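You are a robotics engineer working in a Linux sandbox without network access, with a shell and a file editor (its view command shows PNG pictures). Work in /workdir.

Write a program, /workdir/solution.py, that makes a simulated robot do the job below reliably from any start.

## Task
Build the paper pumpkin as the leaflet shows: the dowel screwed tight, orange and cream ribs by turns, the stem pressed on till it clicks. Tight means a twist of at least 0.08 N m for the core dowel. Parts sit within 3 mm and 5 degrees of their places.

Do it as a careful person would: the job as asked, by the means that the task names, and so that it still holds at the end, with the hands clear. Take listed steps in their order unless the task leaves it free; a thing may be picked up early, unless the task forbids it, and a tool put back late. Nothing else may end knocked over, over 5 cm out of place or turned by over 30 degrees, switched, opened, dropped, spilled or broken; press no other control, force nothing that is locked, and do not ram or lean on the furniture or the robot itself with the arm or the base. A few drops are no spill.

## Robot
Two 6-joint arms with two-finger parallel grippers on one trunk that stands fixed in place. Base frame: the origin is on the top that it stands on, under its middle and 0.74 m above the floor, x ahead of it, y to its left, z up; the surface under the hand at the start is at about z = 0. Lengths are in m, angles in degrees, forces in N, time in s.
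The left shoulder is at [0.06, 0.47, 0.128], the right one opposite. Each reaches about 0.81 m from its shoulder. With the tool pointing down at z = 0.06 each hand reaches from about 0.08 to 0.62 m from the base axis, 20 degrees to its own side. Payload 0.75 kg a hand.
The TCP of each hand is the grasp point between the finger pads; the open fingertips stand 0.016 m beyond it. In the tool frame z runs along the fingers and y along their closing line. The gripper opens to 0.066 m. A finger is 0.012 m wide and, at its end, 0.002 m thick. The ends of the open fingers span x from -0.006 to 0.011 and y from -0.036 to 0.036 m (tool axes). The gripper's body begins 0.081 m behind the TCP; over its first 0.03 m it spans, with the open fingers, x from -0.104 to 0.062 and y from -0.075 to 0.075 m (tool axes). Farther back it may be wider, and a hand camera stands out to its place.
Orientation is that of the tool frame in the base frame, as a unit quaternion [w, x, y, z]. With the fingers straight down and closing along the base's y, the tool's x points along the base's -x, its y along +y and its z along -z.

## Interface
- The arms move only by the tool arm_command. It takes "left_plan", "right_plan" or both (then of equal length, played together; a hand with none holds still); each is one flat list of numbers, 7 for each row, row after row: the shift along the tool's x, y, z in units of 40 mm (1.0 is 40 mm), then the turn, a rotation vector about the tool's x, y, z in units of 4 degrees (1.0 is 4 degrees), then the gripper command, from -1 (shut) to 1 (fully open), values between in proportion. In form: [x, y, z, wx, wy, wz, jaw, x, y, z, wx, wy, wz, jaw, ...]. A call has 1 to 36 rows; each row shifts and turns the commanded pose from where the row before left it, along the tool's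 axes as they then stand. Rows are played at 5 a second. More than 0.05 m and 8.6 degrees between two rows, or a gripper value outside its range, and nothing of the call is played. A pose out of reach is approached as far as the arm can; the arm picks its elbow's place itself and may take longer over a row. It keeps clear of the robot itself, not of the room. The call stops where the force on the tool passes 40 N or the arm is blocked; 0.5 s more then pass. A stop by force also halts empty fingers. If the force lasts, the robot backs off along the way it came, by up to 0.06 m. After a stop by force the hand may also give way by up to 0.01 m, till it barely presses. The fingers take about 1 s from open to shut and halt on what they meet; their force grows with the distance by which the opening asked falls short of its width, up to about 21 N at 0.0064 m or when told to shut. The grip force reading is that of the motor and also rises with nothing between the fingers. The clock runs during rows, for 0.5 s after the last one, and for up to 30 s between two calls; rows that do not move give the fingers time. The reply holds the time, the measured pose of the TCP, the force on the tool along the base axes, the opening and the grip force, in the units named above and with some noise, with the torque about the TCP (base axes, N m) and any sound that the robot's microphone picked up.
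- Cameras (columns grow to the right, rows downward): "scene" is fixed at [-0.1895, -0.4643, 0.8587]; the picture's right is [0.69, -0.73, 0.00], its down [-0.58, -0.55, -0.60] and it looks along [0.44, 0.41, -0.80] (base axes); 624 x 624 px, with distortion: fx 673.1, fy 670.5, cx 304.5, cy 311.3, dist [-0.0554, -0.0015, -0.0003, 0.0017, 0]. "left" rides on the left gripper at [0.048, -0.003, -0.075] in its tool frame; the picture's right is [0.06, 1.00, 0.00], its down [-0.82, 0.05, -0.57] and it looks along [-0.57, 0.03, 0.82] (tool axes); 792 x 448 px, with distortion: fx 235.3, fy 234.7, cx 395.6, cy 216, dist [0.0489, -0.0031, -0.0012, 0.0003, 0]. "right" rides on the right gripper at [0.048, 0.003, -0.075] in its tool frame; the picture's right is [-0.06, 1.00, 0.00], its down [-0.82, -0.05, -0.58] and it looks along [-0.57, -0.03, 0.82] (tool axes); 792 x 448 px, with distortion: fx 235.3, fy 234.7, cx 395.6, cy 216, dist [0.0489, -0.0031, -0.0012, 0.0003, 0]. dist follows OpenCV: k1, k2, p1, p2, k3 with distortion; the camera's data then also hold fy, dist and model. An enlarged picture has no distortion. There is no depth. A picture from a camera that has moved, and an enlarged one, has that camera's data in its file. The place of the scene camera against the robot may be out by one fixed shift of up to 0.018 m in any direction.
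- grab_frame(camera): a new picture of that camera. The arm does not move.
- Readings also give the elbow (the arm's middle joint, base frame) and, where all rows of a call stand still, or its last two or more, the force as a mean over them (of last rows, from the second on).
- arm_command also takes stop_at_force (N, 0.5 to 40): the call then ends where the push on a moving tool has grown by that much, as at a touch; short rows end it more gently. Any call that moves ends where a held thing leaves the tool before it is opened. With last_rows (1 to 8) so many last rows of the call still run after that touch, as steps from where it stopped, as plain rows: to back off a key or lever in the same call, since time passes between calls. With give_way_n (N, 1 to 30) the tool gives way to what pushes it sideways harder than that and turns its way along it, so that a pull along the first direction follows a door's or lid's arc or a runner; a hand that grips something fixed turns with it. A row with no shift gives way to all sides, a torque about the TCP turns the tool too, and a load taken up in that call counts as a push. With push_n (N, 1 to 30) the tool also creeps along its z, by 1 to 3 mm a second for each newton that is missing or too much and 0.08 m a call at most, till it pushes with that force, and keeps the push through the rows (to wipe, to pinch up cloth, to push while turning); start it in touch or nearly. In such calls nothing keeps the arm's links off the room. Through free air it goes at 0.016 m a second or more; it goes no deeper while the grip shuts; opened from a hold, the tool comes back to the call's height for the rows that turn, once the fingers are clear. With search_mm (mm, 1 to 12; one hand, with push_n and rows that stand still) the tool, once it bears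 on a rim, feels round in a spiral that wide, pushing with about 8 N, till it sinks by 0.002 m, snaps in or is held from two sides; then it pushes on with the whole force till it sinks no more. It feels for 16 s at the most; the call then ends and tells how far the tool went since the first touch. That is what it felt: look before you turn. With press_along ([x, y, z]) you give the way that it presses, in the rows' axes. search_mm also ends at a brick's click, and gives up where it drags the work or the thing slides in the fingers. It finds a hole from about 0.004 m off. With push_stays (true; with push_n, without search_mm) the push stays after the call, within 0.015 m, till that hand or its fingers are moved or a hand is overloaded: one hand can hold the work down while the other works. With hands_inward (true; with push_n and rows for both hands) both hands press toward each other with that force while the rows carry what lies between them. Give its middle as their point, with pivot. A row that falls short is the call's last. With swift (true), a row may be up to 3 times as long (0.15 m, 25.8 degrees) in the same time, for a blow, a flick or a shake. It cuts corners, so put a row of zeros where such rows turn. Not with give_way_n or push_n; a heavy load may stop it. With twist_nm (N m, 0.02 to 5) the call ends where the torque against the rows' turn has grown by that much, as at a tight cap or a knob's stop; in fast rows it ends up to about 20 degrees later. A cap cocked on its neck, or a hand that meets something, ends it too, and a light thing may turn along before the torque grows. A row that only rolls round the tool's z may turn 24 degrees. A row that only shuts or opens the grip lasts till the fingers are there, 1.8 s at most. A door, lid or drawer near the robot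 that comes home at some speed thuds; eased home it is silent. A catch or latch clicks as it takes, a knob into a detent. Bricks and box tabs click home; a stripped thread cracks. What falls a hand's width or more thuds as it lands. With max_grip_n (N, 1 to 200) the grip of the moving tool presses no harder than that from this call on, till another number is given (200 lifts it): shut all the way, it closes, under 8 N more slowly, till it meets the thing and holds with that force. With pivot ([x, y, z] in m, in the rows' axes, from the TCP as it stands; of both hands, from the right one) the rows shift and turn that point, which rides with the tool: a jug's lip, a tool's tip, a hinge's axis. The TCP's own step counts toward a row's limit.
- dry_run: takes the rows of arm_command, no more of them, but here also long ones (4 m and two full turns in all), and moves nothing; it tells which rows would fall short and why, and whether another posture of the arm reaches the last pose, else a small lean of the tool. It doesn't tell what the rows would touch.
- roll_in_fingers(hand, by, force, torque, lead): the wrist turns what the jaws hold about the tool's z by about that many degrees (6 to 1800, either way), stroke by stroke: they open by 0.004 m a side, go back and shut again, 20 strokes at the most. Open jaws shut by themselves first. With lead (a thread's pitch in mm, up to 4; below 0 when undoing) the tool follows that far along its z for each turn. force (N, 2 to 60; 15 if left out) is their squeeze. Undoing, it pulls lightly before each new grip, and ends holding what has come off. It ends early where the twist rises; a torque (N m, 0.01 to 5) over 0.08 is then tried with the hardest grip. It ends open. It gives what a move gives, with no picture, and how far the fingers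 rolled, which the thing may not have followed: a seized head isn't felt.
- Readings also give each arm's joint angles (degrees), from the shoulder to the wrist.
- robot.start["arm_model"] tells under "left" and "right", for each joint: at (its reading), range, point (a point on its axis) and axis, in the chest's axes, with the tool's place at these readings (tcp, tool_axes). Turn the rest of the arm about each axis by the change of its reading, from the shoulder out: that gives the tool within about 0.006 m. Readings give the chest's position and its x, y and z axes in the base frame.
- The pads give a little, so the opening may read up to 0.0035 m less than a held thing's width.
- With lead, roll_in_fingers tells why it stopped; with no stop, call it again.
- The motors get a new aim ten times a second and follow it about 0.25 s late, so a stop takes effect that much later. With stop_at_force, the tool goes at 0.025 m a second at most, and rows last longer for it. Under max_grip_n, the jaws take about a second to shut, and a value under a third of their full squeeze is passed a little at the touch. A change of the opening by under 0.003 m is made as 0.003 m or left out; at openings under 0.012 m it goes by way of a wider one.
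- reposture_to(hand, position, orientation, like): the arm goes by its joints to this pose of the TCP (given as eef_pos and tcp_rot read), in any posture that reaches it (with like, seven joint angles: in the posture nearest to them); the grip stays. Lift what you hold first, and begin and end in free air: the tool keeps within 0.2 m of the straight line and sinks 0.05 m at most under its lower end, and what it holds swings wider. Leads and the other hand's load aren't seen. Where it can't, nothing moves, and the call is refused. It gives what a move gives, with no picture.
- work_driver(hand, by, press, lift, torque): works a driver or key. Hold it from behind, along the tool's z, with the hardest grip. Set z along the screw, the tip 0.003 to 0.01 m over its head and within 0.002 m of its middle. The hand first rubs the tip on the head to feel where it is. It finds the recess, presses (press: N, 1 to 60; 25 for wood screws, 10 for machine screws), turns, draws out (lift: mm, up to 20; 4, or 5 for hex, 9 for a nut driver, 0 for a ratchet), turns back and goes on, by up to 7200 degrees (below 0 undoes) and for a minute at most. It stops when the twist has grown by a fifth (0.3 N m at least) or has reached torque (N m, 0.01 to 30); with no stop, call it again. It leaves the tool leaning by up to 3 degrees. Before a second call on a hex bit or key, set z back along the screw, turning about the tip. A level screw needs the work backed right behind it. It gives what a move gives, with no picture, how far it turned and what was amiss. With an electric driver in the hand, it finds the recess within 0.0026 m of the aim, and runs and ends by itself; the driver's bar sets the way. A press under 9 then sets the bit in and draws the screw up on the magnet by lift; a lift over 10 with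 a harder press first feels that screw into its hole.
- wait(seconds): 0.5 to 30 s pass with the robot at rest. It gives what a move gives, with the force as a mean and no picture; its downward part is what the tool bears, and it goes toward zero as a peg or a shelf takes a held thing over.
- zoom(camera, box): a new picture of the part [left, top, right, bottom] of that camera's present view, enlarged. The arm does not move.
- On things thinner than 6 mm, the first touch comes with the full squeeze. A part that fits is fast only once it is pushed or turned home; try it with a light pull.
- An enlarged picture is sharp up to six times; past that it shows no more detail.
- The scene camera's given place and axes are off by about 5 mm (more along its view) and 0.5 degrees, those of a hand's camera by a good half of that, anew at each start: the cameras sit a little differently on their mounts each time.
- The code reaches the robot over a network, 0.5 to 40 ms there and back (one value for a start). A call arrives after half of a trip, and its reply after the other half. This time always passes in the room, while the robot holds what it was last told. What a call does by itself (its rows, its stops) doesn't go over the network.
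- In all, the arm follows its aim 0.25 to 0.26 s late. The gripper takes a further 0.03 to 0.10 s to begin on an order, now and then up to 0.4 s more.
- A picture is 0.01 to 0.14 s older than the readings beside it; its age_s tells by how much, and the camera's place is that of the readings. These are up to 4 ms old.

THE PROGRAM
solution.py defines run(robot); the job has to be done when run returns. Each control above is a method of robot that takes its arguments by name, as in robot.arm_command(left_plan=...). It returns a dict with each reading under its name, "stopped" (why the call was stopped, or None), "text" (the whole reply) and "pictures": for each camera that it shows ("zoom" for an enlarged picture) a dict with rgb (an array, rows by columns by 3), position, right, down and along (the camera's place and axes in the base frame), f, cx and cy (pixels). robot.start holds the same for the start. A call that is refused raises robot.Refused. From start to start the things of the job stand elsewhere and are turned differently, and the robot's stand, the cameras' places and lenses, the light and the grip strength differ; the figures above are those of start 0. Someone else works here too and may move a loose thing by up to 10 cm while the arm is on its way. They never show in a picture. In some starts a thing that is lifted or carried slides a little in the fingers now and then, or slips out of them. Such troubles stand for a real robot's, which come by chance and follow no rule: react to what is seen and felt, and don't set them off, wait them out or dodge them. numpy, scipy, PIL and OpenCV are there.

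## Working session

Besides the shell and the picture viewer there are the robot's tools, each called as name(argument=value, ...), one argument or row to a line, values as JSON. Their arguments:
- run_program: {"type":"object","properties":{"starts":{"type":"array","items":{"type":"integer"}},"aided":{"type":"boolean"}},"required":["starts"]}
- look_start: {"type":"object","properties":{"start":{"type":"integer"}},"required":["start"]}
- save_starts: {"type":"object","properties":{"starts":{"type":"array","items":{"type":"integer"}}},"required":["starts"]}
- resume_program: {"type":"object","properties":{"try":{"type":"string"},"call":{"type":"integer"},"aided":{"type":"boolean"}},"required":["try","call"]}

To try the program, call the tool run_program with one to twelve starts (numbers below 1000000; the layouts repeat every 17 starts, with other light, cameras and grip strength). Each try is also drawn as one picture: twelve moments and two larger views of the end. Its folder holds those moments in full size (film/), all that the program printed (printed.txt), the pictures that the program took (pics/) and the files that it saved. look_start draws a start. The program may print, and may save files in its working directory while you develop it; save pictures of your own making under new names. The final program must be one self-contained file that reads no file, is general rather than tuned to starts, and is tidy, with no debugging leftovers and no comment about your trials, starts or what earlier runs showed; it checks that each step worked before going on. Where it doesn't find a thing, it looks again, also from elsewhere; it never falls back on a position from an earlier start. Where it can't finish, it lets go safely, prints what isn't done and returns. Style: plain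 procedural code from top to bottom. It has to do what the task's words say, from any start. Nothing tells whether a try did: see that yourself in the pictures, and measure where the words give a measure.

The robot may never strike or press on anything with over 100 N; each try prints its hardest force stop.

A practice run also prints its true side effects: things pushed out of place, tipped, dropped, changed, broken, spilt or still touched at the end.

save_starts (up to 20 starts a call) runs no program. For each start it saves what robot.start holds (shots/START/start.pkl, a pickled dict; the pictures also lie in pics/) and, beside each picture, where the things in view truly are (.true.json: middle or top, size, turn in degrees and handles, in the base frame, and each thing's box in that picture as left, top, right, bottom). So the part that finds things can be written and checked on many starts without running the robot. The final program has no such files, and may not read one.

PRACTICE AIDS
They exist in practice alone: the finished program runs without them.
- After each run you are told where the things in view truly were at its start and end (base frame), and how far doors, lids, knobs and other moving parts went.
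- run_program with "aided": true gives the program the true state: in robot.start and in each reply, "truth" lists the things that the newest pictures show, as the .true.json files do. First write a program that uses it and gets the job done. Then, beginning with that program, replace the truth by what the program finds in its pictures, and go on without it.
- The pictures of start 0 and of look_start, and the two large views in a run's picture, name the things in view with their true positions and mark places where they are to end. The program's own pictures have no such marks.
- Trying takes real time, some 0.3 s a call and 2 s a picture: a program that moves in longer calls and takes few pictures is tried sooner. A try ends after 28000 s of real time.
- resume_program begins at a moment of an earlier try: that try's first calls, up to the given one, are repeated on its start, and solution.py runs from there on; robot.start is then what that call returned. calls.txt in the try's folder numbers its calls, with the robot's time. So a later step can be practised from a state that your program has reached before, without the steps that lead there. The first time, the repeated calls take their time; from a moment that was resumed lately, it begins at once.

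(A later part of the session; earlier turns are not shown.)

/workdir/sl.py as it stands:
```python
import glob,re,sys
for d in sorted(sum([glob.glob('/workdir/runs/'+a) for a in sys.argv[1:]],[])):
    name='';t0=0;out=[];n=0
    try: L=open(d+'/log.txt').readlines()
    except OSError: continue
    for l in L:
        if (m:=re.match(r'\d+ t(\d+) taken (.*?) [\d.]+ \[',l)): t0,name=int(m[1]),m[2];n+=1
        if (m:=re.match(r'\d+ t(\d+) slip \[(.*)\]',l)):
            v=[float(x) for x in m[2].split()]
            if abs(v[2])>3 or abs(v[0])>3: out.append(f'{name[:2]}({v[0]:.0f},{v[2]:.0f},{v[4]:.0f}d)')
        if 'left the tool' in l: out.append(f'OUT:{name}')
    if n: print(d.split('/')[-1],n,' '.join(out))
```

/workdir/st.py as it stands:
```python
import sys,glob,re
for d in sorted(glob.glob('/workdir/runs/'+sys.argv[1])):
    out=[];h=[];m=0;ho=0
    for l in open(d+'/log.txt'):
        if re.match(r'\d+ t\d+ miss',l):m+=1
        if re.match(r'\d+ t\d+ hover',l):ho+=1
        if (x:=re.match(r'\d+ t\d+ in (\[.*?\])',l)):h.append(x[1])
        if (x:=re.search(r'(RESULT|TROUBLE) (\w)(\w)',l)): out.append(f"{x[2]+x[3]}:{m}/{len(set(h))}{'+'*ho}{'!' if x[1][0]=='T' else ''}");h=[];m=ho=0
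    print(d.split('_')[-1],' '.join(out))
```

run_program(
  starts=[17,18,20,21,24,26,27,32,36,39,46,48],
)

```text
start 17: the program ran to its end; ended at 981 s after 613 calls; force stops 0; side effects: none; picture: runs/043_start17/film.png
truly, at the start (base frame, m): pumpkin plinth middle [0.384, -0.026, 0.016], turned -70.0 degrees; orange pumpkin rib middle [0.274, 0.162, 0.062], turned -89.0 degrees; cream pumpkin rib middle [0.317, -0.247, 0.062], turned -90.0 degrees; orange pumpkin rib middle [0.317, 0.163, 0.062], turned -89.0 degrees; cream pumpkin rib middle [0.36, -0.248, 0.062], turned -90.0 degrees; orange pumpkin rib middle [0.36, 0.164, 0.062], turned -89.0 degrees; cream pumpkin rib middle [0.403, -0.248, 0.062], turned -90.0 degrees; orange pumpkin rib middle [0.403, 0.165, 0.062], turned -89.0 degrees; cream pumpkin rib middle [0.446, -0.248, 0.062], turned -90.0 degrees; orange pumpkin rib middle [0.446, 0.166, 0.062], turned -89.0 degrees; cream pumpkin rib middle [0.489, -0.249, 0.062], turned -90.0 degrees; pumpkin crown middle [0.229, 0.055, 0.004], turned -142.0 degrees; pumpkin leaf middle [0.216, -0.343, 0.002], turned -9.0 degrees; pumpkin leaf middle [0.402, -0.353, 0.022], turned -90.0 degrees; core dowel middle [0.402, 0.277, 0.07], turned 91.0 degrees; pumpkin stem middle [0.495, -0.436, 0.01], turned 177.0 degrees
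truly, at the end (base frame, m): pumpkin plinth middle [0.216, 0.003, 0.016], turned -73.0 degrees; orange pumpkin rib middle [0.174, -0.028, 0.064], turned -145.0 degrees; cream pumpkin rib middle [0.258, -0.029, 0.064], turned -37.0 degrees; orange pumpkin rib middle [0.269, 0.002, 0.064], turned -1.0 degrees; cream pumpkin rib middle [0.164, 0.003, 0.064], turned 179.0 degrees; orange pumpkin rib middle [0.174, 0.034, 0.064], turned 143.0 degrees; cream pumpkin rib middle [0.259, 0.033, 0.064], turned 35.0 degrees; orange pumpkin rib middle [0.233, 0.053, 0.064], turned 71.0 degrees; cream pumpkin rib middle [0.201, 0.052, 0.064], turned 107.0 degrees; orange pumpkin rib middle [0.232, -0.047, 0.064], turned -73.0 degrees; cream pumpkin rib middle [0.2, -0.047, 0.064], turned -109.0 degrees; pumpkin crown middle [0.217, 0.003, 0.124], turned -145.0 degrees; pumpkin leaf middle [0.19, -0.007, 0.14], turned -160.0 degrees; pumpkin leaf middle [0.239, -0.014, 0.132], turned -36.0 degrees; core dowel middle [0.216, 0.003, 0.086], turned 16.0 degrees; pumpkin stem middle [0.216, 0.003, 0.162], turned 27.0 degrees
The pumpkin is built.

start 18: the program ran to its end; ended at 945 s after 601 calls; force stops 0; side effects: none; picture: runs/043_start18/film.png
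truly, at the start (base frame, m): pumpkin plinth middle [0.309, -0.056, 0.016], turned -103.0 degrees; orange pumpkin rib middle [0.237, 0.142, 0.062], turned -88.0 degrees; cream pumpkin rib middle [0.221, -0.267, 0.062], turned -81.0 degrees; orange pumpkin rib middle [0.28, 0.144, 0.062], turned -88.0 degrees; cream pumpkin rib middle [0.264, -0.261, 0.062], turned -81.0 degrees; orange pumpkin rib middle [0.323, 0.145, 0.062], turned -88.0 degrees; cream pumpkin rib middle [0.306, -0.254, 0.062], turned -81.0 degrees; orange pumpkin rib middle [0.366, 0.146, 0.062], turned -88.0 degrees; cream pumpkin rib middle [0.349, -0.248, 0.062], turned -81.0 degrees; orange pumpkin rib middle [0.409, 0.148, 0.062], turned -88.0 degrees; cream pumpkin rib middle [0.391, -0.241, 0.062], turned -81.0 degrees; pumpkin crown middle [0.24, 0.311, 0.018], turned -3.0 degrees; pumpkin leaf middle [0.246, -0.444, 0.014], turned -83.0 degrees; pumpkin leaf middle [0.322, -0.358, 0.022], turned -81.0 degrees; core dowel middle [0.364, 0.259, 0.07], turned 92.0 degrees; pumpkin stem middle [0.482, -0.39, 0.017], turned 81.0 degrees
truly, at the end (base frame, m): pumpkin plinth middle [0.201, -0.001, 0.016], turned -100.0 degrees; orange pumpkin rib middle [0.163, -0.037, 0.064], turned -136.0 degrees; cream pumpkin rib middle [0.248, -0.024, 0.064], turned -28.0 degrees; orange pumpkin rib middle [0.155, 0.024, 0.064], turned 152.0 degrees; cream pumpkin rib middle [0.239, 0.035, 0.064], turned 44.0 degrees; orange pumpkin rib middle [0.253, 0.006, 0.064], turned 8.0 degrees; cream pumpkin rib middle [0.178, 0.047, 0.064], turned 116.0 degrees; orange pumpkin rib middle [0.224, -0.049, 0.064], turned -64.0 degrees; cream pumpkin rib middle [0.149, -0.008, 0.064], turned -172.0 degrees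; orange pumpkin rib middle [0.21, 0.051, 0.064], turned 80.0 degrees; cream pumpkin rib middle [0.191, -0.052, 0.064], turned -100.0 degrees; pumpkin crown middle [0.201, -0.001, 0.124], turned -172.0 degrees; pumpkin leaf middle [0.221, 0.02, 0.132], turned 46.0 degrees; pumpkin leaf middle [0.205, -0.029, 0.14], turned -82.0 degrees; core dowel middle [0.201, -0.001, 0.086], turned 52.0 degrees; pumpkin stem middle [0.201, -0.001, 0.162], turned 143.0 degrees
Trying again: the right arm was stopped.
The pumpkin is built.

start 20: the program ran to its end; ended at 1013 s after 636 calls; force stops 0; side effects: none; picture: runs/043_start20/film.png
truly, at the start (base frame, m): pumpkin plinth middle [0.28, -0.028, 0.016], turned -66.0 degrees; orange pumpkin rib middle [0.237, 0.158, 0.062], turned -90.0 degrees; cream pumpkin rib middle [0.237, -0.248, 0.062], turned -90.0 degrees; orange pumpkin rib middle [0.28, 0.158, 0.062], turned -90.0 degrees; cream pumpkin rib middle [0.28, -0.248, 0.062], turned -90.0 degrees; orange pumpkin rib middle [0.323, 0.158, 0.062], turned -90.0 degrees; cream pumpkin rib middle [0.323, -0.248, 0.062], turned -90.0 degrees; orange pumpkin rib middle [0.366, 0.158, 0.062], turned -90.0 degrees; cream pumpkin rib middle [0.366, -0.248, 0.062], turned -90.0 degrees; orange pumpkin rib middle [0.409, 0.158, 0.062], turned -90.0 degrees; cream pumpkin rib middle [0.409, -0.248, 0.062], turned -90.0 degrees; pumpkin crown middle [0.402, 0.326, 0.018], turned 22.0 degrees; pumpkin leaf middle [0.205, -0.38, 0.014], turned -53.0 degrees; pumpkin leaf middle [0.323, -0.353, 0.022], turned -90.0 degrees; core dowel middle [0.368, 0.27, 0.07], turned 90.0 degrees; pumpkin stem middle [0.396, -0.428, 0.017], turned 126.0 degrees
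truly, at the end (base frame, m): pumpkin plinth middle [0.217, 0.006, 0.016], turned -64.0 degrees; orange pumpkin rib middle [0.179, -0.03, 0.064], turned -136.0 degrees; cream pumpkin rib middle [0.263, -0.019, 0.064], turned -29.0 degrees; orange pumpkin rib middle [0.171, 0.03, 0.064], turned 152.0 degrees; cream pumpkin rib middle [0.166, -0.001, 0.064], turned -172.0 degrees; orange pumpkin rib middle [0.269, 0.012, 0.064], turned 7.0 degrees; cream pumpkin rib middle [0.194, 0.052, 0.064], turned 116.0 degrees; orange pumpkin rib middle [0.24, -0.042, 0.064], turned -64.0 degrees; cream pumpkin rib middle [0.208, -0.046, 0.064], turned -100.0 degrees; orange pumpkin rib middle [0.226, 0.057, 0.064], turned 80.0 degrees; cream pumpkin rib middle [0.255, 0.041, 0.064], turned 44.0 degrees; pumpkin crown middle [0.217, 0.005, 0.124], turned -64.0 degrees; pumpkin leaf middle [0.242, -0.007, 0.132], turned -28.0 degrees; pumpkin leaf middle [0.192, -0.008, 0.14], turned -151.0 degrees; core dowel middle [0.217, 0.006, 0.086], turned 53.0 degrees; pumpkin stem middle [0.217, 0.006, 0.162], turned -172.0 degrees
The pumpkin is built.

start 21: the program ran to its end; ended at 946 s after 611 calls; force stops 0; side effects: none; picture: runs/043_start21/film.png
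truly, at the start (base frame, m): pumpkin plinth middle [0.279, -0.014, 0.016], turned -109.0 degrees; orange pumpkin rib middle [0.257, 0.147, 0.062], turned -88.0 degrees; cream pumpkin rib middle [0.227, -0.225, 0.062], turned -103.0 degrees; orange pumpkin rib middle [0.3, 0.149, 0.062], turned -88.0 degrees; cream pumpkin rib middle [0.268, -0.235, 0.062], turned -103.0 degrees; orange pumpkin rib middle [0.343, 0.15, 0.062], turned -88.0 degrees; cream pumpkin rib middle [0.31, -0.245, 0.062], turned -103.0 degrees; orange pumpkin rib middle [0.386, 0.152, 0.062], turned -88.0 degrees; cream pumpkin rib middle [0.352, -0.255, 0.062], turned -103.0 degrees; orange pumpkin rib middle [0.429, 0.153, 0.062], turned -88.0 degrees; cream pumpkin rib middle [0.394, -0.264, 0.062], turned -103.0 degrees; pumpkin crown middle [0.203, 0.169, 0.004], turned 114.0 degrees; pumpkin leaf middle [0.147, -0.329, 0.002], turned 32.0 degrees; pumpkin leaf middle [0.286, -0.347, 0.022], turned -103.0 degrees; core dowel middle [0.384, 0.264, 0.07], turned 92.0 degrees; pumpkin stem middle [0.379, -0.416, 0.035], turned -133.0 degrees
truly, at the end (base frame, m): pumpkin plinth middle [0.211, -0.001, 0.016], turned -129.0 degrees; orange pumpkin rib middle [0.161, -0.014, 0.064], turned -165.0 degrees; cream pumpkin rib middle [0.24, -0.045, 0.064], turned -57.0 degrees; orange pumpkin rib middle [0.26, -0.019, 0.064], turned -21.0 degrees; cream pumpkin rib middle [0.262, 0.013, 0.064], turned 16.0 degrees; orange pumpkin rib middle [0.209, -0.053, 0.064], turned -93.0 degrees; cream pumpkin rib middle [0.163, 0.018, 0.064], turned 159.0 degrees; orange pumpkin rib middle [0.244, 0.039, 0.064], turned 51.0 degrees; cream pumpkin rib middle [0.214, 0.051, 0.064], turned 87.0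 degrees; orange pumpkin rib middle [0.183, 0.043, 0.064], turned 124.0 degrees; cream pumpkin rib middle [0.179, -0.041, 0.064], turned -129.0 degrees; pumpkin crown middle [0.212, -0.001, 0.124], turned 87.0 degrees; pumpkin leaf middle [0.183, -0.001, 0.14], turned 179.0 degrees; pumpkin leaf middle [0.228, -0.024, 0.132], turned -55.0 degrees; core dowel middle [0.211, -0.001, 0.086], turned 39.0 degrees; pumpkin stem middle [0.211, -0.001, 0.162], turned -80.0 degrees
The pumpkin is built.

start 24: the program ran to its end; ended at 987 s after 643 calls; force stops 0; side effects: none; picture: runs/043_start24/film.png
truly, at the start (base frame, m): pumpkin plinth middle [0.283, -0.025, 0.016], turned -104.0 degrees; orange pumpkin rib middle [0.216, 0.144, 0.062], turned -80.0 degrees; cream pumpkin rib middle [0.21, -0.258, 0.062], turned -87.0 degrees; orange pumpkin rib middle [0.259, 0.151, 0.062], turned -80.0 degrees; cream pumpkin rib middle [0.253, -0.256, 0.062], turned -87.0 degrees; orange pumpkin rib middle [0.301, 0.159, 0.062], turned -80.0 degrees; cream pumpkin rib middle [0.296, -0.254, 0.062], turned -87.0 degrees; orange pumpkin rib middle [0.344, 0.166, 0.062], turned -80.0 degrees; cream pumpkin rib middle [0.339, -0.252, 0.062], turned -87.0 degrees; orange pumpkin rib middle [0.386, 0.174, 0.062], turned -80.0 degrees; cream pumpkin rib middle [0.382, -0.25, 0.062], turned -87.0 degrees; pumpkin crown middle [0.201, 0.319, 0.015], turned -21.0 degrees; pumpkin leaf middle [0.222, -0.368, 0.022], turned 176.0 degrees; pumpkin leaf middle [0.301, -0.359, 0.022], turned -87.0 degrees; core dowel middle [0.326, 0.277, 0.07], turned 100.0 degrees; pumpkin stem middle [0.359, -0.454, 0.017], turned -114.0 degrees
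truly, at the end (base frame, m): pumpkin plinth middle [0.218, 0.003, 0.016], turned -108.0 degrees; orange pumpkin rib middle [0.203, -0.047, 0.064], turned -107.0 degrees; cream pumpkin rib middle [0.235, -0.047, 0.064], turned -71.0 degrees; orange pumpkin rib middle [0.166, 0.003, 0.064], turned -180.0 degrees; cream pumpkin rib middle [0.27, 0.003, 0.064], turned 0.0 degrees; orange pumpkin rib middle [0.26, 0.034, 0.064], turned 36.0 degrees; cream pumpkin rib middle [0.176, 0.034, 0.064], turned 144.0 degrees; orange pumpkin rib middle [0.26, -0.027, 0.064], turned -36.0 degrees; cream pumpkin rib middle [0.176, -0.028, 0.064], turned -143.0 degrees; orange pumpkin rib middle [0.205, 0.054, 0.064], turned 108.0 degrees; cream pumpkin rib middle [0.234, 0.053, 0.064], turned 72.0 degrees; pumpkin crown middle [0.218, 0.003, 0.124], turned 144.0 degrees; pumpkin leaf middle [0.191, 0.01, 0.14], turned 165.0 degrees; pumpkin leaf middle [0.227, -0.023, 0.132], turned -72.0 degrees; core dowel middle [0.218, 0.003, 0.086], turned 71.0 degrees; pumpkin stem middle [0.218, 0.003, 0.162], turned -44.0 degrees
The pumpkin is built.

start 26: the program ran to its end; ended at 1010 s after 663 calls; force stops 0; side effects: none; picture: runs/043_start26/film.png
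truly, at the start (base frame, m): pumpkin plinth middle [0.343, -0.044, 0.016], turned -88.0 degrees; orange pumpkin rib middle [0.287, 0.158, 0.062], turned -90.0 degrees; cream pumpkin rib middle [0.26, -0.259, 0.062], turned -84.0 degrees; orange pumpkin rib middle [0.33, 0.158, 0.062], turned -90.0 degrees; cream pumpkin rib middle [0.302, -0.255, 0.062], turned -84.0 degrees; orange pumpkin rib middle [0.373, 0.158, 0.062], turned -90.0 degrees; cream pumpkin rib middle [0.345, -0.25, 0.062], turned -84.0 degrees; orange pumpkin rib middle [0.416, 0.158, 0.062], turned -90.0 degrees; cream pumpkin rib middle [0.388, -0.245, 0.062], turned -84.0 degrees; orange pumpkin rib middle [0.459, 0.158, 0.062], turned -90.0 degrees; cream pumpkin rib middle [0.431, -0.241, 0.062], turned -84.0 degrees; pumpkin crown middle [0.449, 0.065, 0.004], turned 97.0 degrees; pumpkin leaf middle [0.244, -0.448, 0.011], turned -132.0 degrees; pumpkin leaf middle [0.356, -0.354, 0.022], turned -84.0 degrees; core dowel middle [0.418, 0.27, 0.07], turned 90.0 degrees; pumpkin stem middle [0.49, -0.407, 0.01], turned -114.0 degrees
truly, at the end (base frame, m): pumpkin plinth middle [0.206, 0.005, 0.016], turned -93.0 degrees; orange pumpkin rib middle [0.173, -0.035, 0.064], turned -129.0 degrees; cream pumpkin rib middle [0.255, -0.013, 0.064], turned -21.0 degrees; orange pumpkin rib middle [0.157, 0.024, 0.064], turned 159.0 degrees; cream pumpkin rib middle [0.156, -0.011, 0.064], turned -165.0 degrees; orange pumpkin rib middle [0.235, -0.039, 0.064], turned -57.0 degrees; cream pumpkin rib middle [0.177, 0.049, 0.064], turned 123.0 degrees; orange pumpkin rib middle [0.256, 0.019, 0.064], turned 15.0 degrees; cream pumpkin rib middle [0.203, -0.047, 0.064], turned -93.0 degrees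; orange pumpkin rib middle [0.208, 0.057, 0.064], turned 88.0 degrees; cream pumpkin rib middle [0.239, 0.046, 0.064], turned 51.0 degrees; pumpkin crown middle [0.206, 0.005, 0.124], turned 124.0 degrees; pumpkin leaf middle [0.183, -0.011, 0.14], turned -144.0 degrees; pumpkin leaf middle [0.232, -0.005, 0.132], turned -21.0 degrees; core dowel middle [0.206, 0.005, 0.086], turned 45.0 degrees; pumpkin stem middle [0.206, 0.005, 0.162], turned 30.0 degrees
The pumpkin is built.

start 27: the program ran to its end; ended at 958 s after 641 calls; force stops 0; side effects: none; picture: runs/043_start27/film.png
truly, at the start (base frame, m): pumpkin plinth middle [0.324, -0.065, 0.016], turned -95.0 degrees; orange pumpkin rib middle [0.276, 0.159, 0.062], turned -96.0 degrees; cream pumpkin rib middle [0.299, -0.267, 0.062], turned -82.0 degrees; orange pumpkin rib middle [0.319, 0.154, 0.062], turned -96.0 degrees; cream pumpkin rib middle [0.341, -0.261, 0.062], turned -82.0 degrees; orange pumpkin rib middle [0.362, 0.15, 0.062], turned -96.0 degrees; cream pumpkin rib middle [0.384, -0.254, 0.062], turned -82.0 degrees; orange pumpkin rib middle [0.405, 0.146, 0.062], turned -96.0 degrees; cream pumpkin rib middle [0.426, -0.248, 0.062], turned -82.0 degrees; orange pumpkin rib middle [0.447, 0.141, 0.062], turned -96.0 degrees; cream pumpkin rib middle [0.469, -0.242, 0.062], turned -82.0 degrees; pumpkin crown middle [0.193, 0.177, 0.004], turned -54.0 degrees; pumpkin leaf middle [0.219, -0.397, 0.002], turned -127.0 degrees; pumpkin leaf middle [0.399, -0.358, 0.022], turned -82.0 degrees; core dowel middle [0.418, 0.257, 0.07], turned 84.0 degrees; pumpkin stem middle [0.427, -0.422, 0.017], turned -73.0 degrees
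truly, at the end (base frame, m): pumpkin plinth middle [0.215, 0.003, 0.016], turned -93.0 degrees; orange pumpkin rib middle [0.182, -0.037, 0.064], turned -129.0 degrees; cream pumpkin rib middle [0.263, -0.016, 0.064], turned -21.0 degrees; orange pumpkin rib middle [0.166, 0.022, 0.064], turned 159.0 degrees; cream pumpkin rib middle [0.187, 0.047, 0.064], turned 123.0 degrees; orange pumpkin rib middle [0.265, 0.017, 0.064], turned 15.0 degrees; cream pumpkin rib middle [0.248, 0.044, 0.064], turned 51.0 degrees; orange pumpkin rib middle [0.243, -0.041, 0.064], turned -57.0 degrees; cream pumpkin rib middle [0.165, -0.01, 0.064], turned -165.0 degrees; orange pumpkin rib middle [0.218, 0.056, 0.064], turned 87.0 degrees; cream pumpkin rib middle [0.209, -0.049, 0.064], turned -93.0 degrees; pumpkin crown middle [0.215, 0.003, 0.124], turned -57.0 degrees; pumpkin leaf middle [0.192, -0.013, 0.14], turned -145.0 degrees; pumpkin leaf middle [0.241, -0.007, 0.132], turned -20.0 degrees; core dowel middle [0.215, 0.003, 0.086], turned 45.0 degrees; pumpkin stem middle [0.215, 0.003, 0.162], turned -15.0 degrees
The pumpkin is built.

start 32: the program ran to its end; ended at 943 s after 647 calls; force stops 0; side effects: none; picture: runs/043_start32/film.png
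truly, at the start (base frame, m): pumpkin plinth middle [0.397, -0.076, 0.016], turned -68.0 degrees; orange pumpkin rib middle [0.296, 0.148, 0.062], turned -80.0 degrees; cream pumpkin rib middle [0.256, -0.26, 0.062], turned -84.0 degrees; orange pumpkin rib middle [0.338, 0.156, 0.062], turned -80.0 degrees; cream pumpkin rib middle [0.299, -0.256, 0.062], turned -84.0 degrees; orange pumpkin rib middle [0.381, 0.163, 0.062], turned -80.0 degrees; cream pumpkin rib middle [0.342, -0.252, 0.062], turned -84.0 degrees; orange pumpkin rib middle [0.423, 0.17, 0.062], turned -80.0 degrees; cream pumpkin rib middle [0.384, -0.247, 0.062], turned -84.0 degrees; orange pumpkin rib middle [0.465, 0.177, 0.062], turned -80.0 degrees; cream pumpkin rib middle [0.427, -0.243, 0.062], turned -84.0 degrees; pumpkin crown middle [0.195, 0.019, 0.004], turned -60.0 degrees; pumpkin leaf middle [0.282, -0.363, 0.022], turned -84.0 degrees; pumpkin leaf middle [0.352, -0.356, 0.022], turned -84.0 degrees; core dowel middle [0.406, 0.281, 0.07], turned 100.0 degrees; pumpkin stem middle [0.553, -0.296, 0.017], turned 47.0 degrees
truly, at the end (base frame, m): pumpkin plinth middle [0.215, 0.003, 0.016], turned -67.0 degrees; orange pumpkin rib middle [0.175, -0.031, 0.064], turned -139.0 degrees; cream pumpkin rib middle [0.259, -0.024, 0.064], turned -32.0 degrees; orange pumpkin rib middle [0.17, 0.03, 0.064], turned 149.0 degrees; cream pumpkin rib middle [0.163, -0.002, 0.064], turned -175.0 degrees; orange pumpkin rib middle [0.267, 0.007, 0.064], turned 5.0 degrees; cream pumpkin rib middle [0.255, 0.037, 0.064], turned 41.0 degrees; orange pumpkin rib middle [0.235, -0.046, 0.064], turned -67.0 degrees; cream pumpkin rib middle [0.195, 0.051, 0.064], turned 113.0 degrees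; orange pumpkin rib middle [0.227, 0.054, 0.064], turned 77.0 degrees; cream pumpkin rib middle [0.203, -0.048, 0.064], turned -103.0 degrees; pumpkin crown middle [0.214, 0.003, 0.124], turned -68.0 degrees; pumpkin leaf middle [0.189, -0.009, 0.14], turned -156.0 degrees; pumpkin leaf middle [0.239, -0.011, 0.132], turned -30.0 degrees; core dowel middle [0.215, 0.003, 0.086], turned 49.0 degrees; pumpkin stem middle [0.215, 0.003, 0.162], turned 80.0 degrees
The pumpkin is built.

start 36: the program ran to its end; ended at 980 s after 616 calls; force stops 0; side effects: none; picture: runs/043_start36/film.png
truly, at the start (base frame, m): pumpkin plinth middle [0.3, -0.072, 0.016], turned -87.0 degrees; orange pumpkin rib middle [0.237, 0.158, 0.062], turned -90.0 degrees; cream pumpkin rib middle [0.237, -0.248, 0.062], turned -90.0 degrees; orange pumpkin rib middle [0.28, 0.158, 0.062], turned -90.0 degrees; cream pumpkin rib middle [0.28, -0.248, 0.062], turned -90.0 degrees; orange pumpkin rib middle [0.323, 0.158, 0.062], turned -90.0 degrees; cream pumpkin rib middle [0.323, -0.248, 0.062], turned -90.0 degrees; orange pumpkin rib middle [0.366, 0.158, 0.062], turned -90.0 degrees; cream pumpkin rib middle [0.366, -0.248, 0.062], turned -90.0 degrees; orange pumpkin rib middle [0.409, 0.158, 0.062], turned -90.0 degrees; cream pumpkin rib middle [0.409, -0.248, 0.062], turned -90.0 degrees; pumpkin crown middle [0.421, 0.056, 0.004], turned 72.0 degrees; pumpkin leaf middle [0.239, -0.374, 0.022], turned 23.0 degrees; pumpkin leaf middle [0.323, -0.353, 0.022], turned -90.0 degrees; core dowel middle [0.368, 0.27, 0.07], turned 90.0 degrees; pumpkin stem middle [0.413, -0.429, 0.017], turned 143.0 degrees
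truly, at the end (base frame, m): pumpkin plinth middle [0.221, 0.006, 0.016], turned -96.0 degrees; orange pumpkin rib middle [0.17, -0.005, 0.064], turned -168.0 degrees; cream pumpkin rib middle [0.247, -0.04, 0.064], turned -60.0 degrees; orange pumpkin rib middle [0.216, -0.046, 0.064], turned -96.0 degrees; cream pumpkin rib middle [0.272, 0.016, 0.064], turned 12.0 degrees; orange pumpkin rib middle [0.269, -0.015, 0.064], turned -24.0 degrees; cream pumpkin rib middle [0.173, 0.027, 0.064], turned 156.0 degrees; orange pumpkin rib middle [0.256, 0.044, 0.064], turned 48.0 degrees; cream pumpkin rib middle [0.188, -0.035, 0.064], turned -132.0 degrees; orange pumpkin rib middle [0.194, 0.051, 0.064], turned 120.0 degrees; cream pumpkin rib middle [0.226, 0.058, 0.064], turned 84.0 degrees; pumpkin crown middle [0.221, 0.006, 0.124], turned 50.0 degrees; pumpkin leaf middle [0.193, 0.009, 0.14], turned 174.0 degrees; pumpkin leaf middle [0.235, -0.019, 0.132], turned -60.0 degrees; core dowel middle [0.221, 0.006, 0.086], turned 34.0 degrees; pumpkin stem middle [0.221, 0.006, 0.162], turned -150.0 degrees
The pumpkin is built.

start 39: the program ran to its end; ended at 976 s after 613 calls; force stops 0; side effects: none; picture: runs/043_start39/film.png
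truly, at the start (base frame, m): pumpkin plinth middle [0.31, -0.032, 0.016], turned -74.0 degrees; orange pumpkin rib middle [0.242, 0.146, 0.062], turned -91.0 degrees; cream pumpkin rib middle [0.252, -0.26, 0.062], turned -88.0 degrees; orange pumpkin rib middle [0.285, 0.145, 0.062], turned -91.0 degrees; cream pumpkin rib middle [0.295, -0.258, 0.062], turned -88.0 degrees; orange pumpkin rib middle [0.328, 0.144, 0.062], turned -91.0 degrees; cream pumpkin rib middle [0.338, -0.257, 0.062], turned -88.0 degrees; orange pumpkin rib middle [0.371, 0.143, 0.062], turned -91.0 degrees; cream pumpkin rib middle [0.381, -0.255, 0.062], turned -88.0 degrees; orange pumpkin rib middle [0.414, 0.142, 0.062], turned -91.0 degrees; cream pumpkin rib middle [0.424, -0.254, 0.062], turned -88.0 degrees; pumpkin crown middle [0.176, 0.243, 0.004], turned 33.0 degrees; pumpkin leaf middle [0.193, -0.327, 0.002], turned 125.0 degrees; pumpkin leaf middle [0.342, -0.362, 0.022], turned -88.0 degrees; core dowel middle [0.375, 0.255, 0.07], turned 89.0 degrees; pumpkin stem middle [0.45, -0.36, 0.035], turned -10.0 degrees
truly, at the end (base frame, m): pumpkin plinth middle [0.214, -0.007, 0.016], turned -114.0 degrees; orange pumpkin rib middle [0.169, -0.033, 0.064], turned -150.0 degrees; cream pumpkin rib middle [0.253, -0.041, 0.064], turned -42.0 degrees; orange pumpkin rib middle [0.266, -0.012, 0.064], turned -6.0 degrees; cream pumpkin rib middle [0.259, 0.02, 0.064], turned 30.0 degrees; orange pumpkin rib middle [0.175, 0.028, 0.064], turned 138.0 degrees; cream pumpkin rib middle [0.203, 0.044, 0.064], turned 102.0 degrees; orange pumpkin rib middle [0.236, 0.041, 0.064], turned 66.0 degrees; cream pumpkin rib middle [0.163, -0.001, 0.064], turned 174.0 degrees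; orange pumpkin rib middle [0.225, -0.058, 0.064], turned -78.0 degrees; cream pumpkin rib middle [0.191, -0.053, 0.064], turned -114.0 degrees; pumpkin crown middle [0.214, -0.007, 0.124], turned 32.0 degrees; pumpkin leaf middle [0.186, -0.003, 0.132], turned 174.0 degrees; pumpkin leaf middle [0.233, 0.015, 0.14], turned 47.0 degrees; core dowel middle [0.214, -0.007, 0.086], turned 4.0 degrees; pumpkin stem middle [0.214, -0.007, 0.162], turned 40.0 degrees
The pumpkin is built.

start 46: the program ran to its end; ended at 1034 s after 647 calls; force stops 0; side effects: none; picture: runs/043_start46/film.png
truly, at the start (base frame, m): pumpkin plinth middle [0.292, -0.061, 0.016], turned -74.0 degrees; orange pumpkin rib middle [0.214, 0.174, 0.062], turned -106.0 degrees; cream pumpkin rib middle [0.238, -0.245, 0.062], turned -98.0 degrees; orange pumpkin rib middle [0.255, 0.162, 0.062], turned -106.0 degrees; cream pumpkin rib middle [0.28, -0.251, 0.062], turned -98.0 degrees; orange pumpkin rib middle [0.296, 0.151, 0.062], turned -106.0 degrees; cream pumpkin rib middle [0.323, -0.257, 0.062], turned -98.0 degrees; orange pumpkin rib middle [0.338, 0.139, 0.062], turned -106.0 degrees; cream pumpkin rib middle [0.365, -0.263, 0.062], turned -98.0 degrees; orange pumpkin rib middle [0.379, 0.127, 0.062], turned -106.0 degrees; cream pumpkin rib middle [0.408, -0.269, 0.062], turned -98.0 degrees; pumpkin crown middle [0.273, 0.066, 0.004], turned -160.0 degrees; pumpkin leaf middle [0.171, -0.334, 0.002], turned 114.0 degrees; pumpkin leaf middle [0.308, -0.361, 0.022], turned -98.0 degrees; core dowel middle [0.37, 0.247, 0.07], turned 74.0 degrees; pumpkin stem middle [0.383, -0.341, 0.035], turned -119.0 degrees
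truly, at the end (base frame, m): pumpkin plinth middle [0.215, 0.011, 0.016], turned -78.0 degrees; orange pumpkin rib middle [0.169, -0.014, 0.064], turned -150.0 degrees; cream pumpkin rib middle [0.253, -0.024, 0.064], turned -42.0 degrees; orange pumpkin rib middle [0.225, -0.04, 0.064], turned -78.0 degrees; cream pumpkin rib middle [0.26, 0.037, 0.064], turned 30.0 degrees; orange pumpkin rib middle [0.266, 0.005, 0.064], turned -7.0 degrees; cream pumpkin rib middle [0.163, 0.017, 0.064], turned 173.0 degrees; orange pumpkin rib middle [0.176, 0.047, 0.064], turned 138.0 degrees; cream pumpkin rib middle [0.19, -0.035, 0.064], turned -114.0 degrees; orange pumpkin rib middle [0.236, 0.059, 0.064], turned 66.0 degrees; cream pumpkin rib middle [0.204, 0.063, 0.064], turned 102.0 degrees; pumpkin crown middle [0.215, 0.011, 0.124], turned -151.0 degrees; pumpkin leaf middle [0.187, 0.013, 0.132], turned 177.0 degrees; pumpkin leaf middle [0.234, 0.033, 0.14], turned 48.0 degrees; core dowel middle [0.215, 0.011, 0.086], turned -24.0 degrees; pumpkin stem middle [0.215, 0.011, 0.162], turned -66.0 degrees
The pumpkin is built.

start 48: the program ran to its end; ended at 920 s after 525 calls; force stops 0; side effects: none; picture: runs/043_start48/film.png
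truly, at the start (base frame, m): pumpkin plinth middle [0.337, -0.056, 0.016], turned -98.0 degrees; orange pumpkin rib middle [0.228, 0.166, 0.062], turned -92.0 degrees; cream pumpkin rib middle [0.193, -0.286, 0.062], turned -69.0 degrees; orange pumpkin rib middle [0.271, 0.165, 0.062], turned -92.0 degrees; cream pumpkin rib middle [0.233, -0.27, 0.062], turned -69.0 degrees; orange pumpkin rib middle [0.314, 0.163, 0.062], turned -92.0 degrees; cream pumpkin rib middle [0.273, -0.255, 0.062], turned -69.0 degrees; orange pumpkin rib middle [0.357, 0.161, 0.062], turned -92.0 degrees; cream pumpkin rib middle [0.313, -0.239, 0.062], turned -69.0 degrees; orange pumpkin rib middle [0.4, 0.16, 0.062], turned -92.0 degrees; cream pumpkin rib middle [0.353, -0.223, 0.062], turned -69.0 degrees; pumpkin crown middle [0.314, 0.078, 0.004], turned -104.0 degrees; pumpkin leaf middle [0.22, -0.474, 0.01], turned -91.0 degrees; pumpkin leaf middle [0.311, -0.352, 0.022], turned -69.0 degrees; core dowel middle [0.364, 0.274, 0.07], turned 88.0 degrees; pumpkin stem middle [0.396, -0.359, 0.035], turned 7.0 degrees
truly, at the end (base frame, m): pumpkin plinth middle [0.214, 0.004, 0.016], turned -100.0 degrees; orange pumpkin rib middle [0.177, -0.032, 0.064], turned -135.0 degrees; cream pumpkin rib middle [0.202, -0.047, 0.064], turned -100.0 degrees; orange pumpkin rib middle [0.168, 0.029, 0.064], turned 152.0 degrees; cream pumpkin rib middle [0.26, -0.02, 0.064], turned -28.0 degrees; orange pumpkin rib middle [0.265, 0.011, 0.064], turned 8.0 degrees; cream pumpkin rib middle [0.162, -0.006, 0.064], turned -172.0 degrees; orange pumpkin rib middle [0.237, -0.043, 0.064], turned -64.0 degrees; cream pumpkin rib middle [0.251, 0.04, 0.064], turned 44.0 degrees;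 orange pumpkin rib middle [0.223, 0.056, 0.064], turned 80.0 degrees; cream pumpkin rib middle [0.191, 0.051, 0.064], turned 116.0 degrees; pumpkin crown middle [0.214, 0.004, 0.124], turned -100.0 degrees; pumpkin leaf middle [0.311, -0.352, 0.022], turned -69.0 degrees; core dowel middle [0.214, 0.004, 0.086], turned 52.0 degrees; pumpkin stem middle [0.395, -0.359, 0.035], turned 6.0 degrees; right rib rack middle [0.292, -0.302, 0.014], turned -69.0 degrees
Trying again: the leaf 1 is out of reach.
Trying again: the leaf 1 is out of reach.
Trying again: the leaf 1 is out of reach.
Trying again: the leaf 1 is out of reach.
Trying again: the leaf 1 is out of reach.
Trying again: the leaf 1 is out of reach.
Giving up: the leaf 1 is out of reach. Not done: leaf 1, leaf 2, stem.
```

```bash
cd /workdir && python3 st.py '043*' && python3 sl.py '043*' && grep -n "TROUBLE" runs/043_start18/log.txt runs/043_start48/log.txt | head -3 && grep -h -E " zeros |^[0-9]+ t[0-9]+ (leaf 1|right rack)" runs/043_start48/log.txt && grep -h "drag" runs/04[0-3]*/log.txt | cut -c1-150
```

```text
start17 do:4/6+++++ or:1/1 or:1/1 or:1/1 or:1/1 or:1/1 cr:1/1 cr:1/1 cr:1/1 cr:1/1 cr:1/1 cr:1/1 le:1/1 le:1/1 st:1/1 st:0/0 le:0/0 le:0/0
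start18 do:1/0! do:2/1 or:1/1 or:1/2+ or:1/1 or:1/2+ or:1/1 cr:1/2+ cr:1/1+ cr:1/1 cr:1/1 cr:1/1 cr:1/1+ le:1/1 le:1/1 st:1/1 st:0/0 le:0/0 le:0/0
start20 do:5/1 or:1/1 or:1/1 or:1/1 or:1/1 or:1/1 cr:1/2+ cr:1/1 cr:1/1 cr:1/1 cr:1/1 cr:1/1 le:1/1 le:1/1 st:1/1 st:0/0 le:0/0 le:0/0 le:0/0 le:0/0 le:0/0 le:0/0 le:0/0 le:0/0
start21 do:2/1 or:2/2+ or:1/1 or:1/1+ or:1/1 or:1/1 cr:1/1 cr:1/1 cr:1/1 cr:1/1 cr:1/1 cr:1/1 le:1/1 le:2/2+ st:1/1 st:0/0 le:0/0 le:0/0
start24 do:2/5++++ or:1/2++ or:1/1 or:1/2+ or:1/1+ or:1/1 cr:1/1 cr:0/0 cr:1/1 cr:1/2+ cr:1/5++++ cr:1/1 cr:2/1 le:1/1 le:1/1 st:1/1 st:0/0 le:0/0 le:0/0
start26 do:2/1 or:1/1 or:1/1 or:1/1 or:1/1 or:1/1 cr:1/2+ cr:1/1 cr:1/1 cr:1/2+ cr:0/0 cr:1/1 cr:2/1 le:1/1 le:2/1 st:1/1 st:0/0 le:0/0 le:0/0 le:0/0 le:0/0 le:0/0 le:0/0 le:0/0 le:0/0
start27 do:2/1 or:1/1 or:1/6+++++ or:1/1 or:1/1 or:1/1 cr:1/1 cr:1/5++++ cr:1/1 cr:1/2+ cr:1/1 cr:1/1 le:1/1 le:1/1 st:1/1 st:0/0 le:0/0 le:0/0 le:0/0 le:0/0 le:0/0 le:0/0
start32 do:4/2+ or:2/1 or:1/1 or:1/2+ or:1/1 or:1/1 cr:1/2+ cr:1/1 cr:1/2+ cr:1/2+ cr:1/1 cr:1/1+ le:1/1 le:1/2+ st:1/2+ st:0/0 le:0/0 le:0/0
start36 do:2/1 or:3/3++ or:1/2+ or:1/1 or:1/1 or:1/2+ cr:1/1 cr:1/1 cr:1/1 cr:1/1+ cr:1/1 cr:1/1 le:1/1 le:2/1 st:1/1 st:0/0 le:0/0 le:0/0
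start39 do:2/1 or:2/1 or:1/2+ or:1/1 or:1/1 or:1/1 cr:1/1 cr:1/1 cr:1/1 cr:1/2+ cr:1/1 cr:1/1 le:1/1 le:1/1 st:1/1 st:0/0 le:0/0 le:0/0 le:0/0 le:0/0 le:0/0 le:0/0
start46 do:3/1 or:1/1 or:1/2+ or:1/1 or:1/1 or:1/1 cr:1/1 cr:1/1 cr:1/1 cr:1/2+ cr:1/5++++ cr:1/1 le:1/1 le:2/1 st:1/1 st:0/0 le:0/0 le:0/0
start48 do:4/1 or:1/2+ or:1/1 or:1/2+ or:1/1 or:1/1 cr:1/3++ cr:1/1 cr:1/1 cr:1/1 cr:1/1 cr:1/1 le:0/0! le:0/0! le:0/0! le:0/0! le:0/0! le:0/0! le:0/0!
043_start17 17 
043_start18 17 OUT:plinth
043_start20 16 or(-1,4,3d) cr(-1,7,2d) cr(-0,5,3d)
043_start21 18 
043_start24 16 or(1,4,-2d)
043_start26 16 cr(-0,4,0d) cr(-1,4,4d) st(3,4,1d) st(-3,-3,-0d)
043_start27 16 
043_start32 17 
043_start36 17 or(-1,5,2d) or(-1,10,2d) or(0,4,-3d)
043_start39 17 or(-1,6,2d) cr(1,6,-2d)
043_start46 17 
043_start48 14 
runs/043_start18/log.txt:65:87 t149 TROUBLE dowel the right arm was stopped
runs/043_start48/log.txt:577:511 t863 TROUBLE leaf 1 the leaf 1 is out of reach
runs/043_start48/log.txt:580:513 t873 TROUBLE leaf 1 the leaf 1 is out of reach
525 t920 left zeros [-0.44 -0.36  0.19 -0.41 -1.38 -1.25] foot [ 1.47  0.54 -1.02 -0.09  0.19 -0.02] cam [ 47.11  -1.41 -70.62] sd [0.14 0.08 0.1 ]
525 t920 right zeros [ 0.02 -0.   -0.11 -1.9   1.3   3.44] foot [-0.25  2.55 -1.15  0.03  0.04  0.  ] cam [ 46.38   3.05 -74.72] sd [0.14 0.08 0.1 ]
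525 t920 right rack None [289.8 -304.3 -0.0 | yaw -69.1 tilt 0.0]
525 t920 leaf 1 None [215.6 -445.2 0.5 | yaw -90.5 tilt 5.2]
465 t738 drag leaf 1 [ 182.92 -359.11    7.75] [-0.26  0.97  0.  ] [ 41.   4. 135.   1.  71.   5.]
479 t769 drag leaf 1 [ 180.5  -351.74    7.29] [-0.26  0.97  0.  ] [ 43.   4. 134.   2.  72.   6.]
520 t806 drag leaf 2 [ 176.95 -359.86    5.39] [-0.26  0.97  0.  ] [ 48.   1. 139.  -1.  68.  -5.]
532 t841 drag leaf 2 [ 218.09 -447.97   18.89] [ 0.71 -0.71  0.  ] [ 10.  -0. 137.  -0.  72.  -6.]
546 t872 drag leaf 2 [ 214.21 -447.45    4.51] [ 0.26 -0.97  0.  ] [  5.   2. 139.   4.  68.  -0.]
559 t896 drag leaf 2 [ 214.2  -447.31    4.8 ] [ 0.26 -0.97  0.  ] [  5.   2. 139.   4.  68.  -0.]
572 t920 drag leaf 2 [ 213.67 -448.31    4.65] [ 0.26 -0.97  0.  ] [  4.   1. 139.   4.  68.  -0.]
585 t943 drag leaf 2 [ 231.68 -513.99    3.78] [ 0.97 -0.26  0.  ] [ -4.   4. 136.  -8.  68. -16.]
463 t749 drag leaf 1 [ 188.58 -358.79    6.43] [-0.26  0.97  0.  ] [ 41.   4. 135.   1.  71.   5.]
514 t847 drag leaf 1 [ 178.58 -358.21    5.45] [-0.26  0.97  0.  ] [ 48.   1. 139.  -1.  68.  -5.]
497 t833 drag leaf 1 [ 217.87 -448.92   18.81] [ 0.87 -0.5   0.  ] [ 10.  -0. 137.  -1.  72.  -7.]
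    drag(name)
  File "prog.py", line 1322, in drag
```

```bash
cd /workdir && python3 lg.py 043_start48 490 514 && python3 lg.py 043_start18 78 100 && ls runs/043_start48/k | tr '\n' ' ' | grep -o "p5[0-9][0-9]" | tr '\n' ' '; cat ov.py; ls runs/043_start48/film
```

```text
== 043_start48
    490r:cr94 cr94 cr94
491 seat [0.2 0.0 -0.6] [0.3 -0.1 0.0] [3.2 -9.1 16.5]
493 MARK in crown
    494r:pl89 496r:cr94 cr94 cr94
497 RESULT crown True [0.6 0.0 -0.5 -0.1 -0.0 0.1]
497 MARK done crown
497 drag leaf 1 [217.8 -448.9 18.8] [0.8 -0.5 0] [10 -0 137 -1 72 -7]
    507r:le74 le96
511 TROUBLE leaf 1 the leaf 1 is out of reach
511 MARK trouble
    513l:pl94
513 TROUBLE leaf 1 the leaf 1 is out of reach
513 MARK trouble
== 043_start18
    75r:st92 st30
79 MARK found
    81r:pl93 pl94 83r:pl94 pl94
84 miss [-1.1 1.2 1.4]
85 taken plinth 5.0 [1.5 -0.0 -2.0 -0.1 0.7 0.0]
87 TEXT arm_command stopped in row 1 (right hand): the held thing left the tool
87 TROUBLE dowel the right arm was stopped
87 MARK trouble
90 rebase right [0.0 1.0 -0.8 0.4 0.0 -0.1] True
    92r,94r,96r (6) .. pl94 pl94
97 miss [0.4 -0.6 1.2]
98 taken plinth 5.0 [-0.3 -0.0 -1.6 -0.2 0.1 -0.1]
p505 p507 p509 p511 p513 p515 p517 p519 p521 p523 # ov.py run cols scale ids... : pictures with the model as believed when the picture was taken (or state of id@other)
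from harness import *
os.system('rm -f v/a.png');P=load();run,cols,sc=sys.argv[1],int(sys.argv[2]),float(sys.argv[3]);ims=[]
for a in sys.argv[4:]:
    if '_' in a: run=a;continue
    n,_,k=a.partition('@');p=picture(P,run,int(n))
    if k: restore(P,(lambda d:d[-1] if len(d)==3 else d[0])(pickle.load(open(glob.glob(f'runs/{run}/k/?{k}.pkl')[0],'rb'))))
    im=base(p)
    for name in P.THINGS[:-2]:
        if name in P.POSE: dots(P,p,name,im,(0,255,255) if P.KIND[name]!='rib' else(255,255,0),300)
    cv2.putText(im,a,(3,15),0,.55,(0,0,255),2);ims.append(cv2.resize(cv2.copyMakeBorder(im,0,9,0,9,0)[:448,:792],None,fx=sc,fy=sc,interpolation=cv2.INTER_AREA))
while len(ims)%cols:ims.append(ims[0]*0)
cv2.imwrite('v/a.png',np.vstack([np.hstack(ims[i:i+cols]) for i in range(0,len(ims),cols)]))
00_0s.png
01_42s.png
02_72s.png
03_113s.png
04_162s.png
05_207s.png
06_293s.png
07_391s.png
08_538s.png
09_747s.png
10_829s.png
11_920s.png
```

```bash
cd /workdir && python3 ov.py 043_start48 2 .7 505 507@513 509@513 511@513
```

```text
(no output)
```

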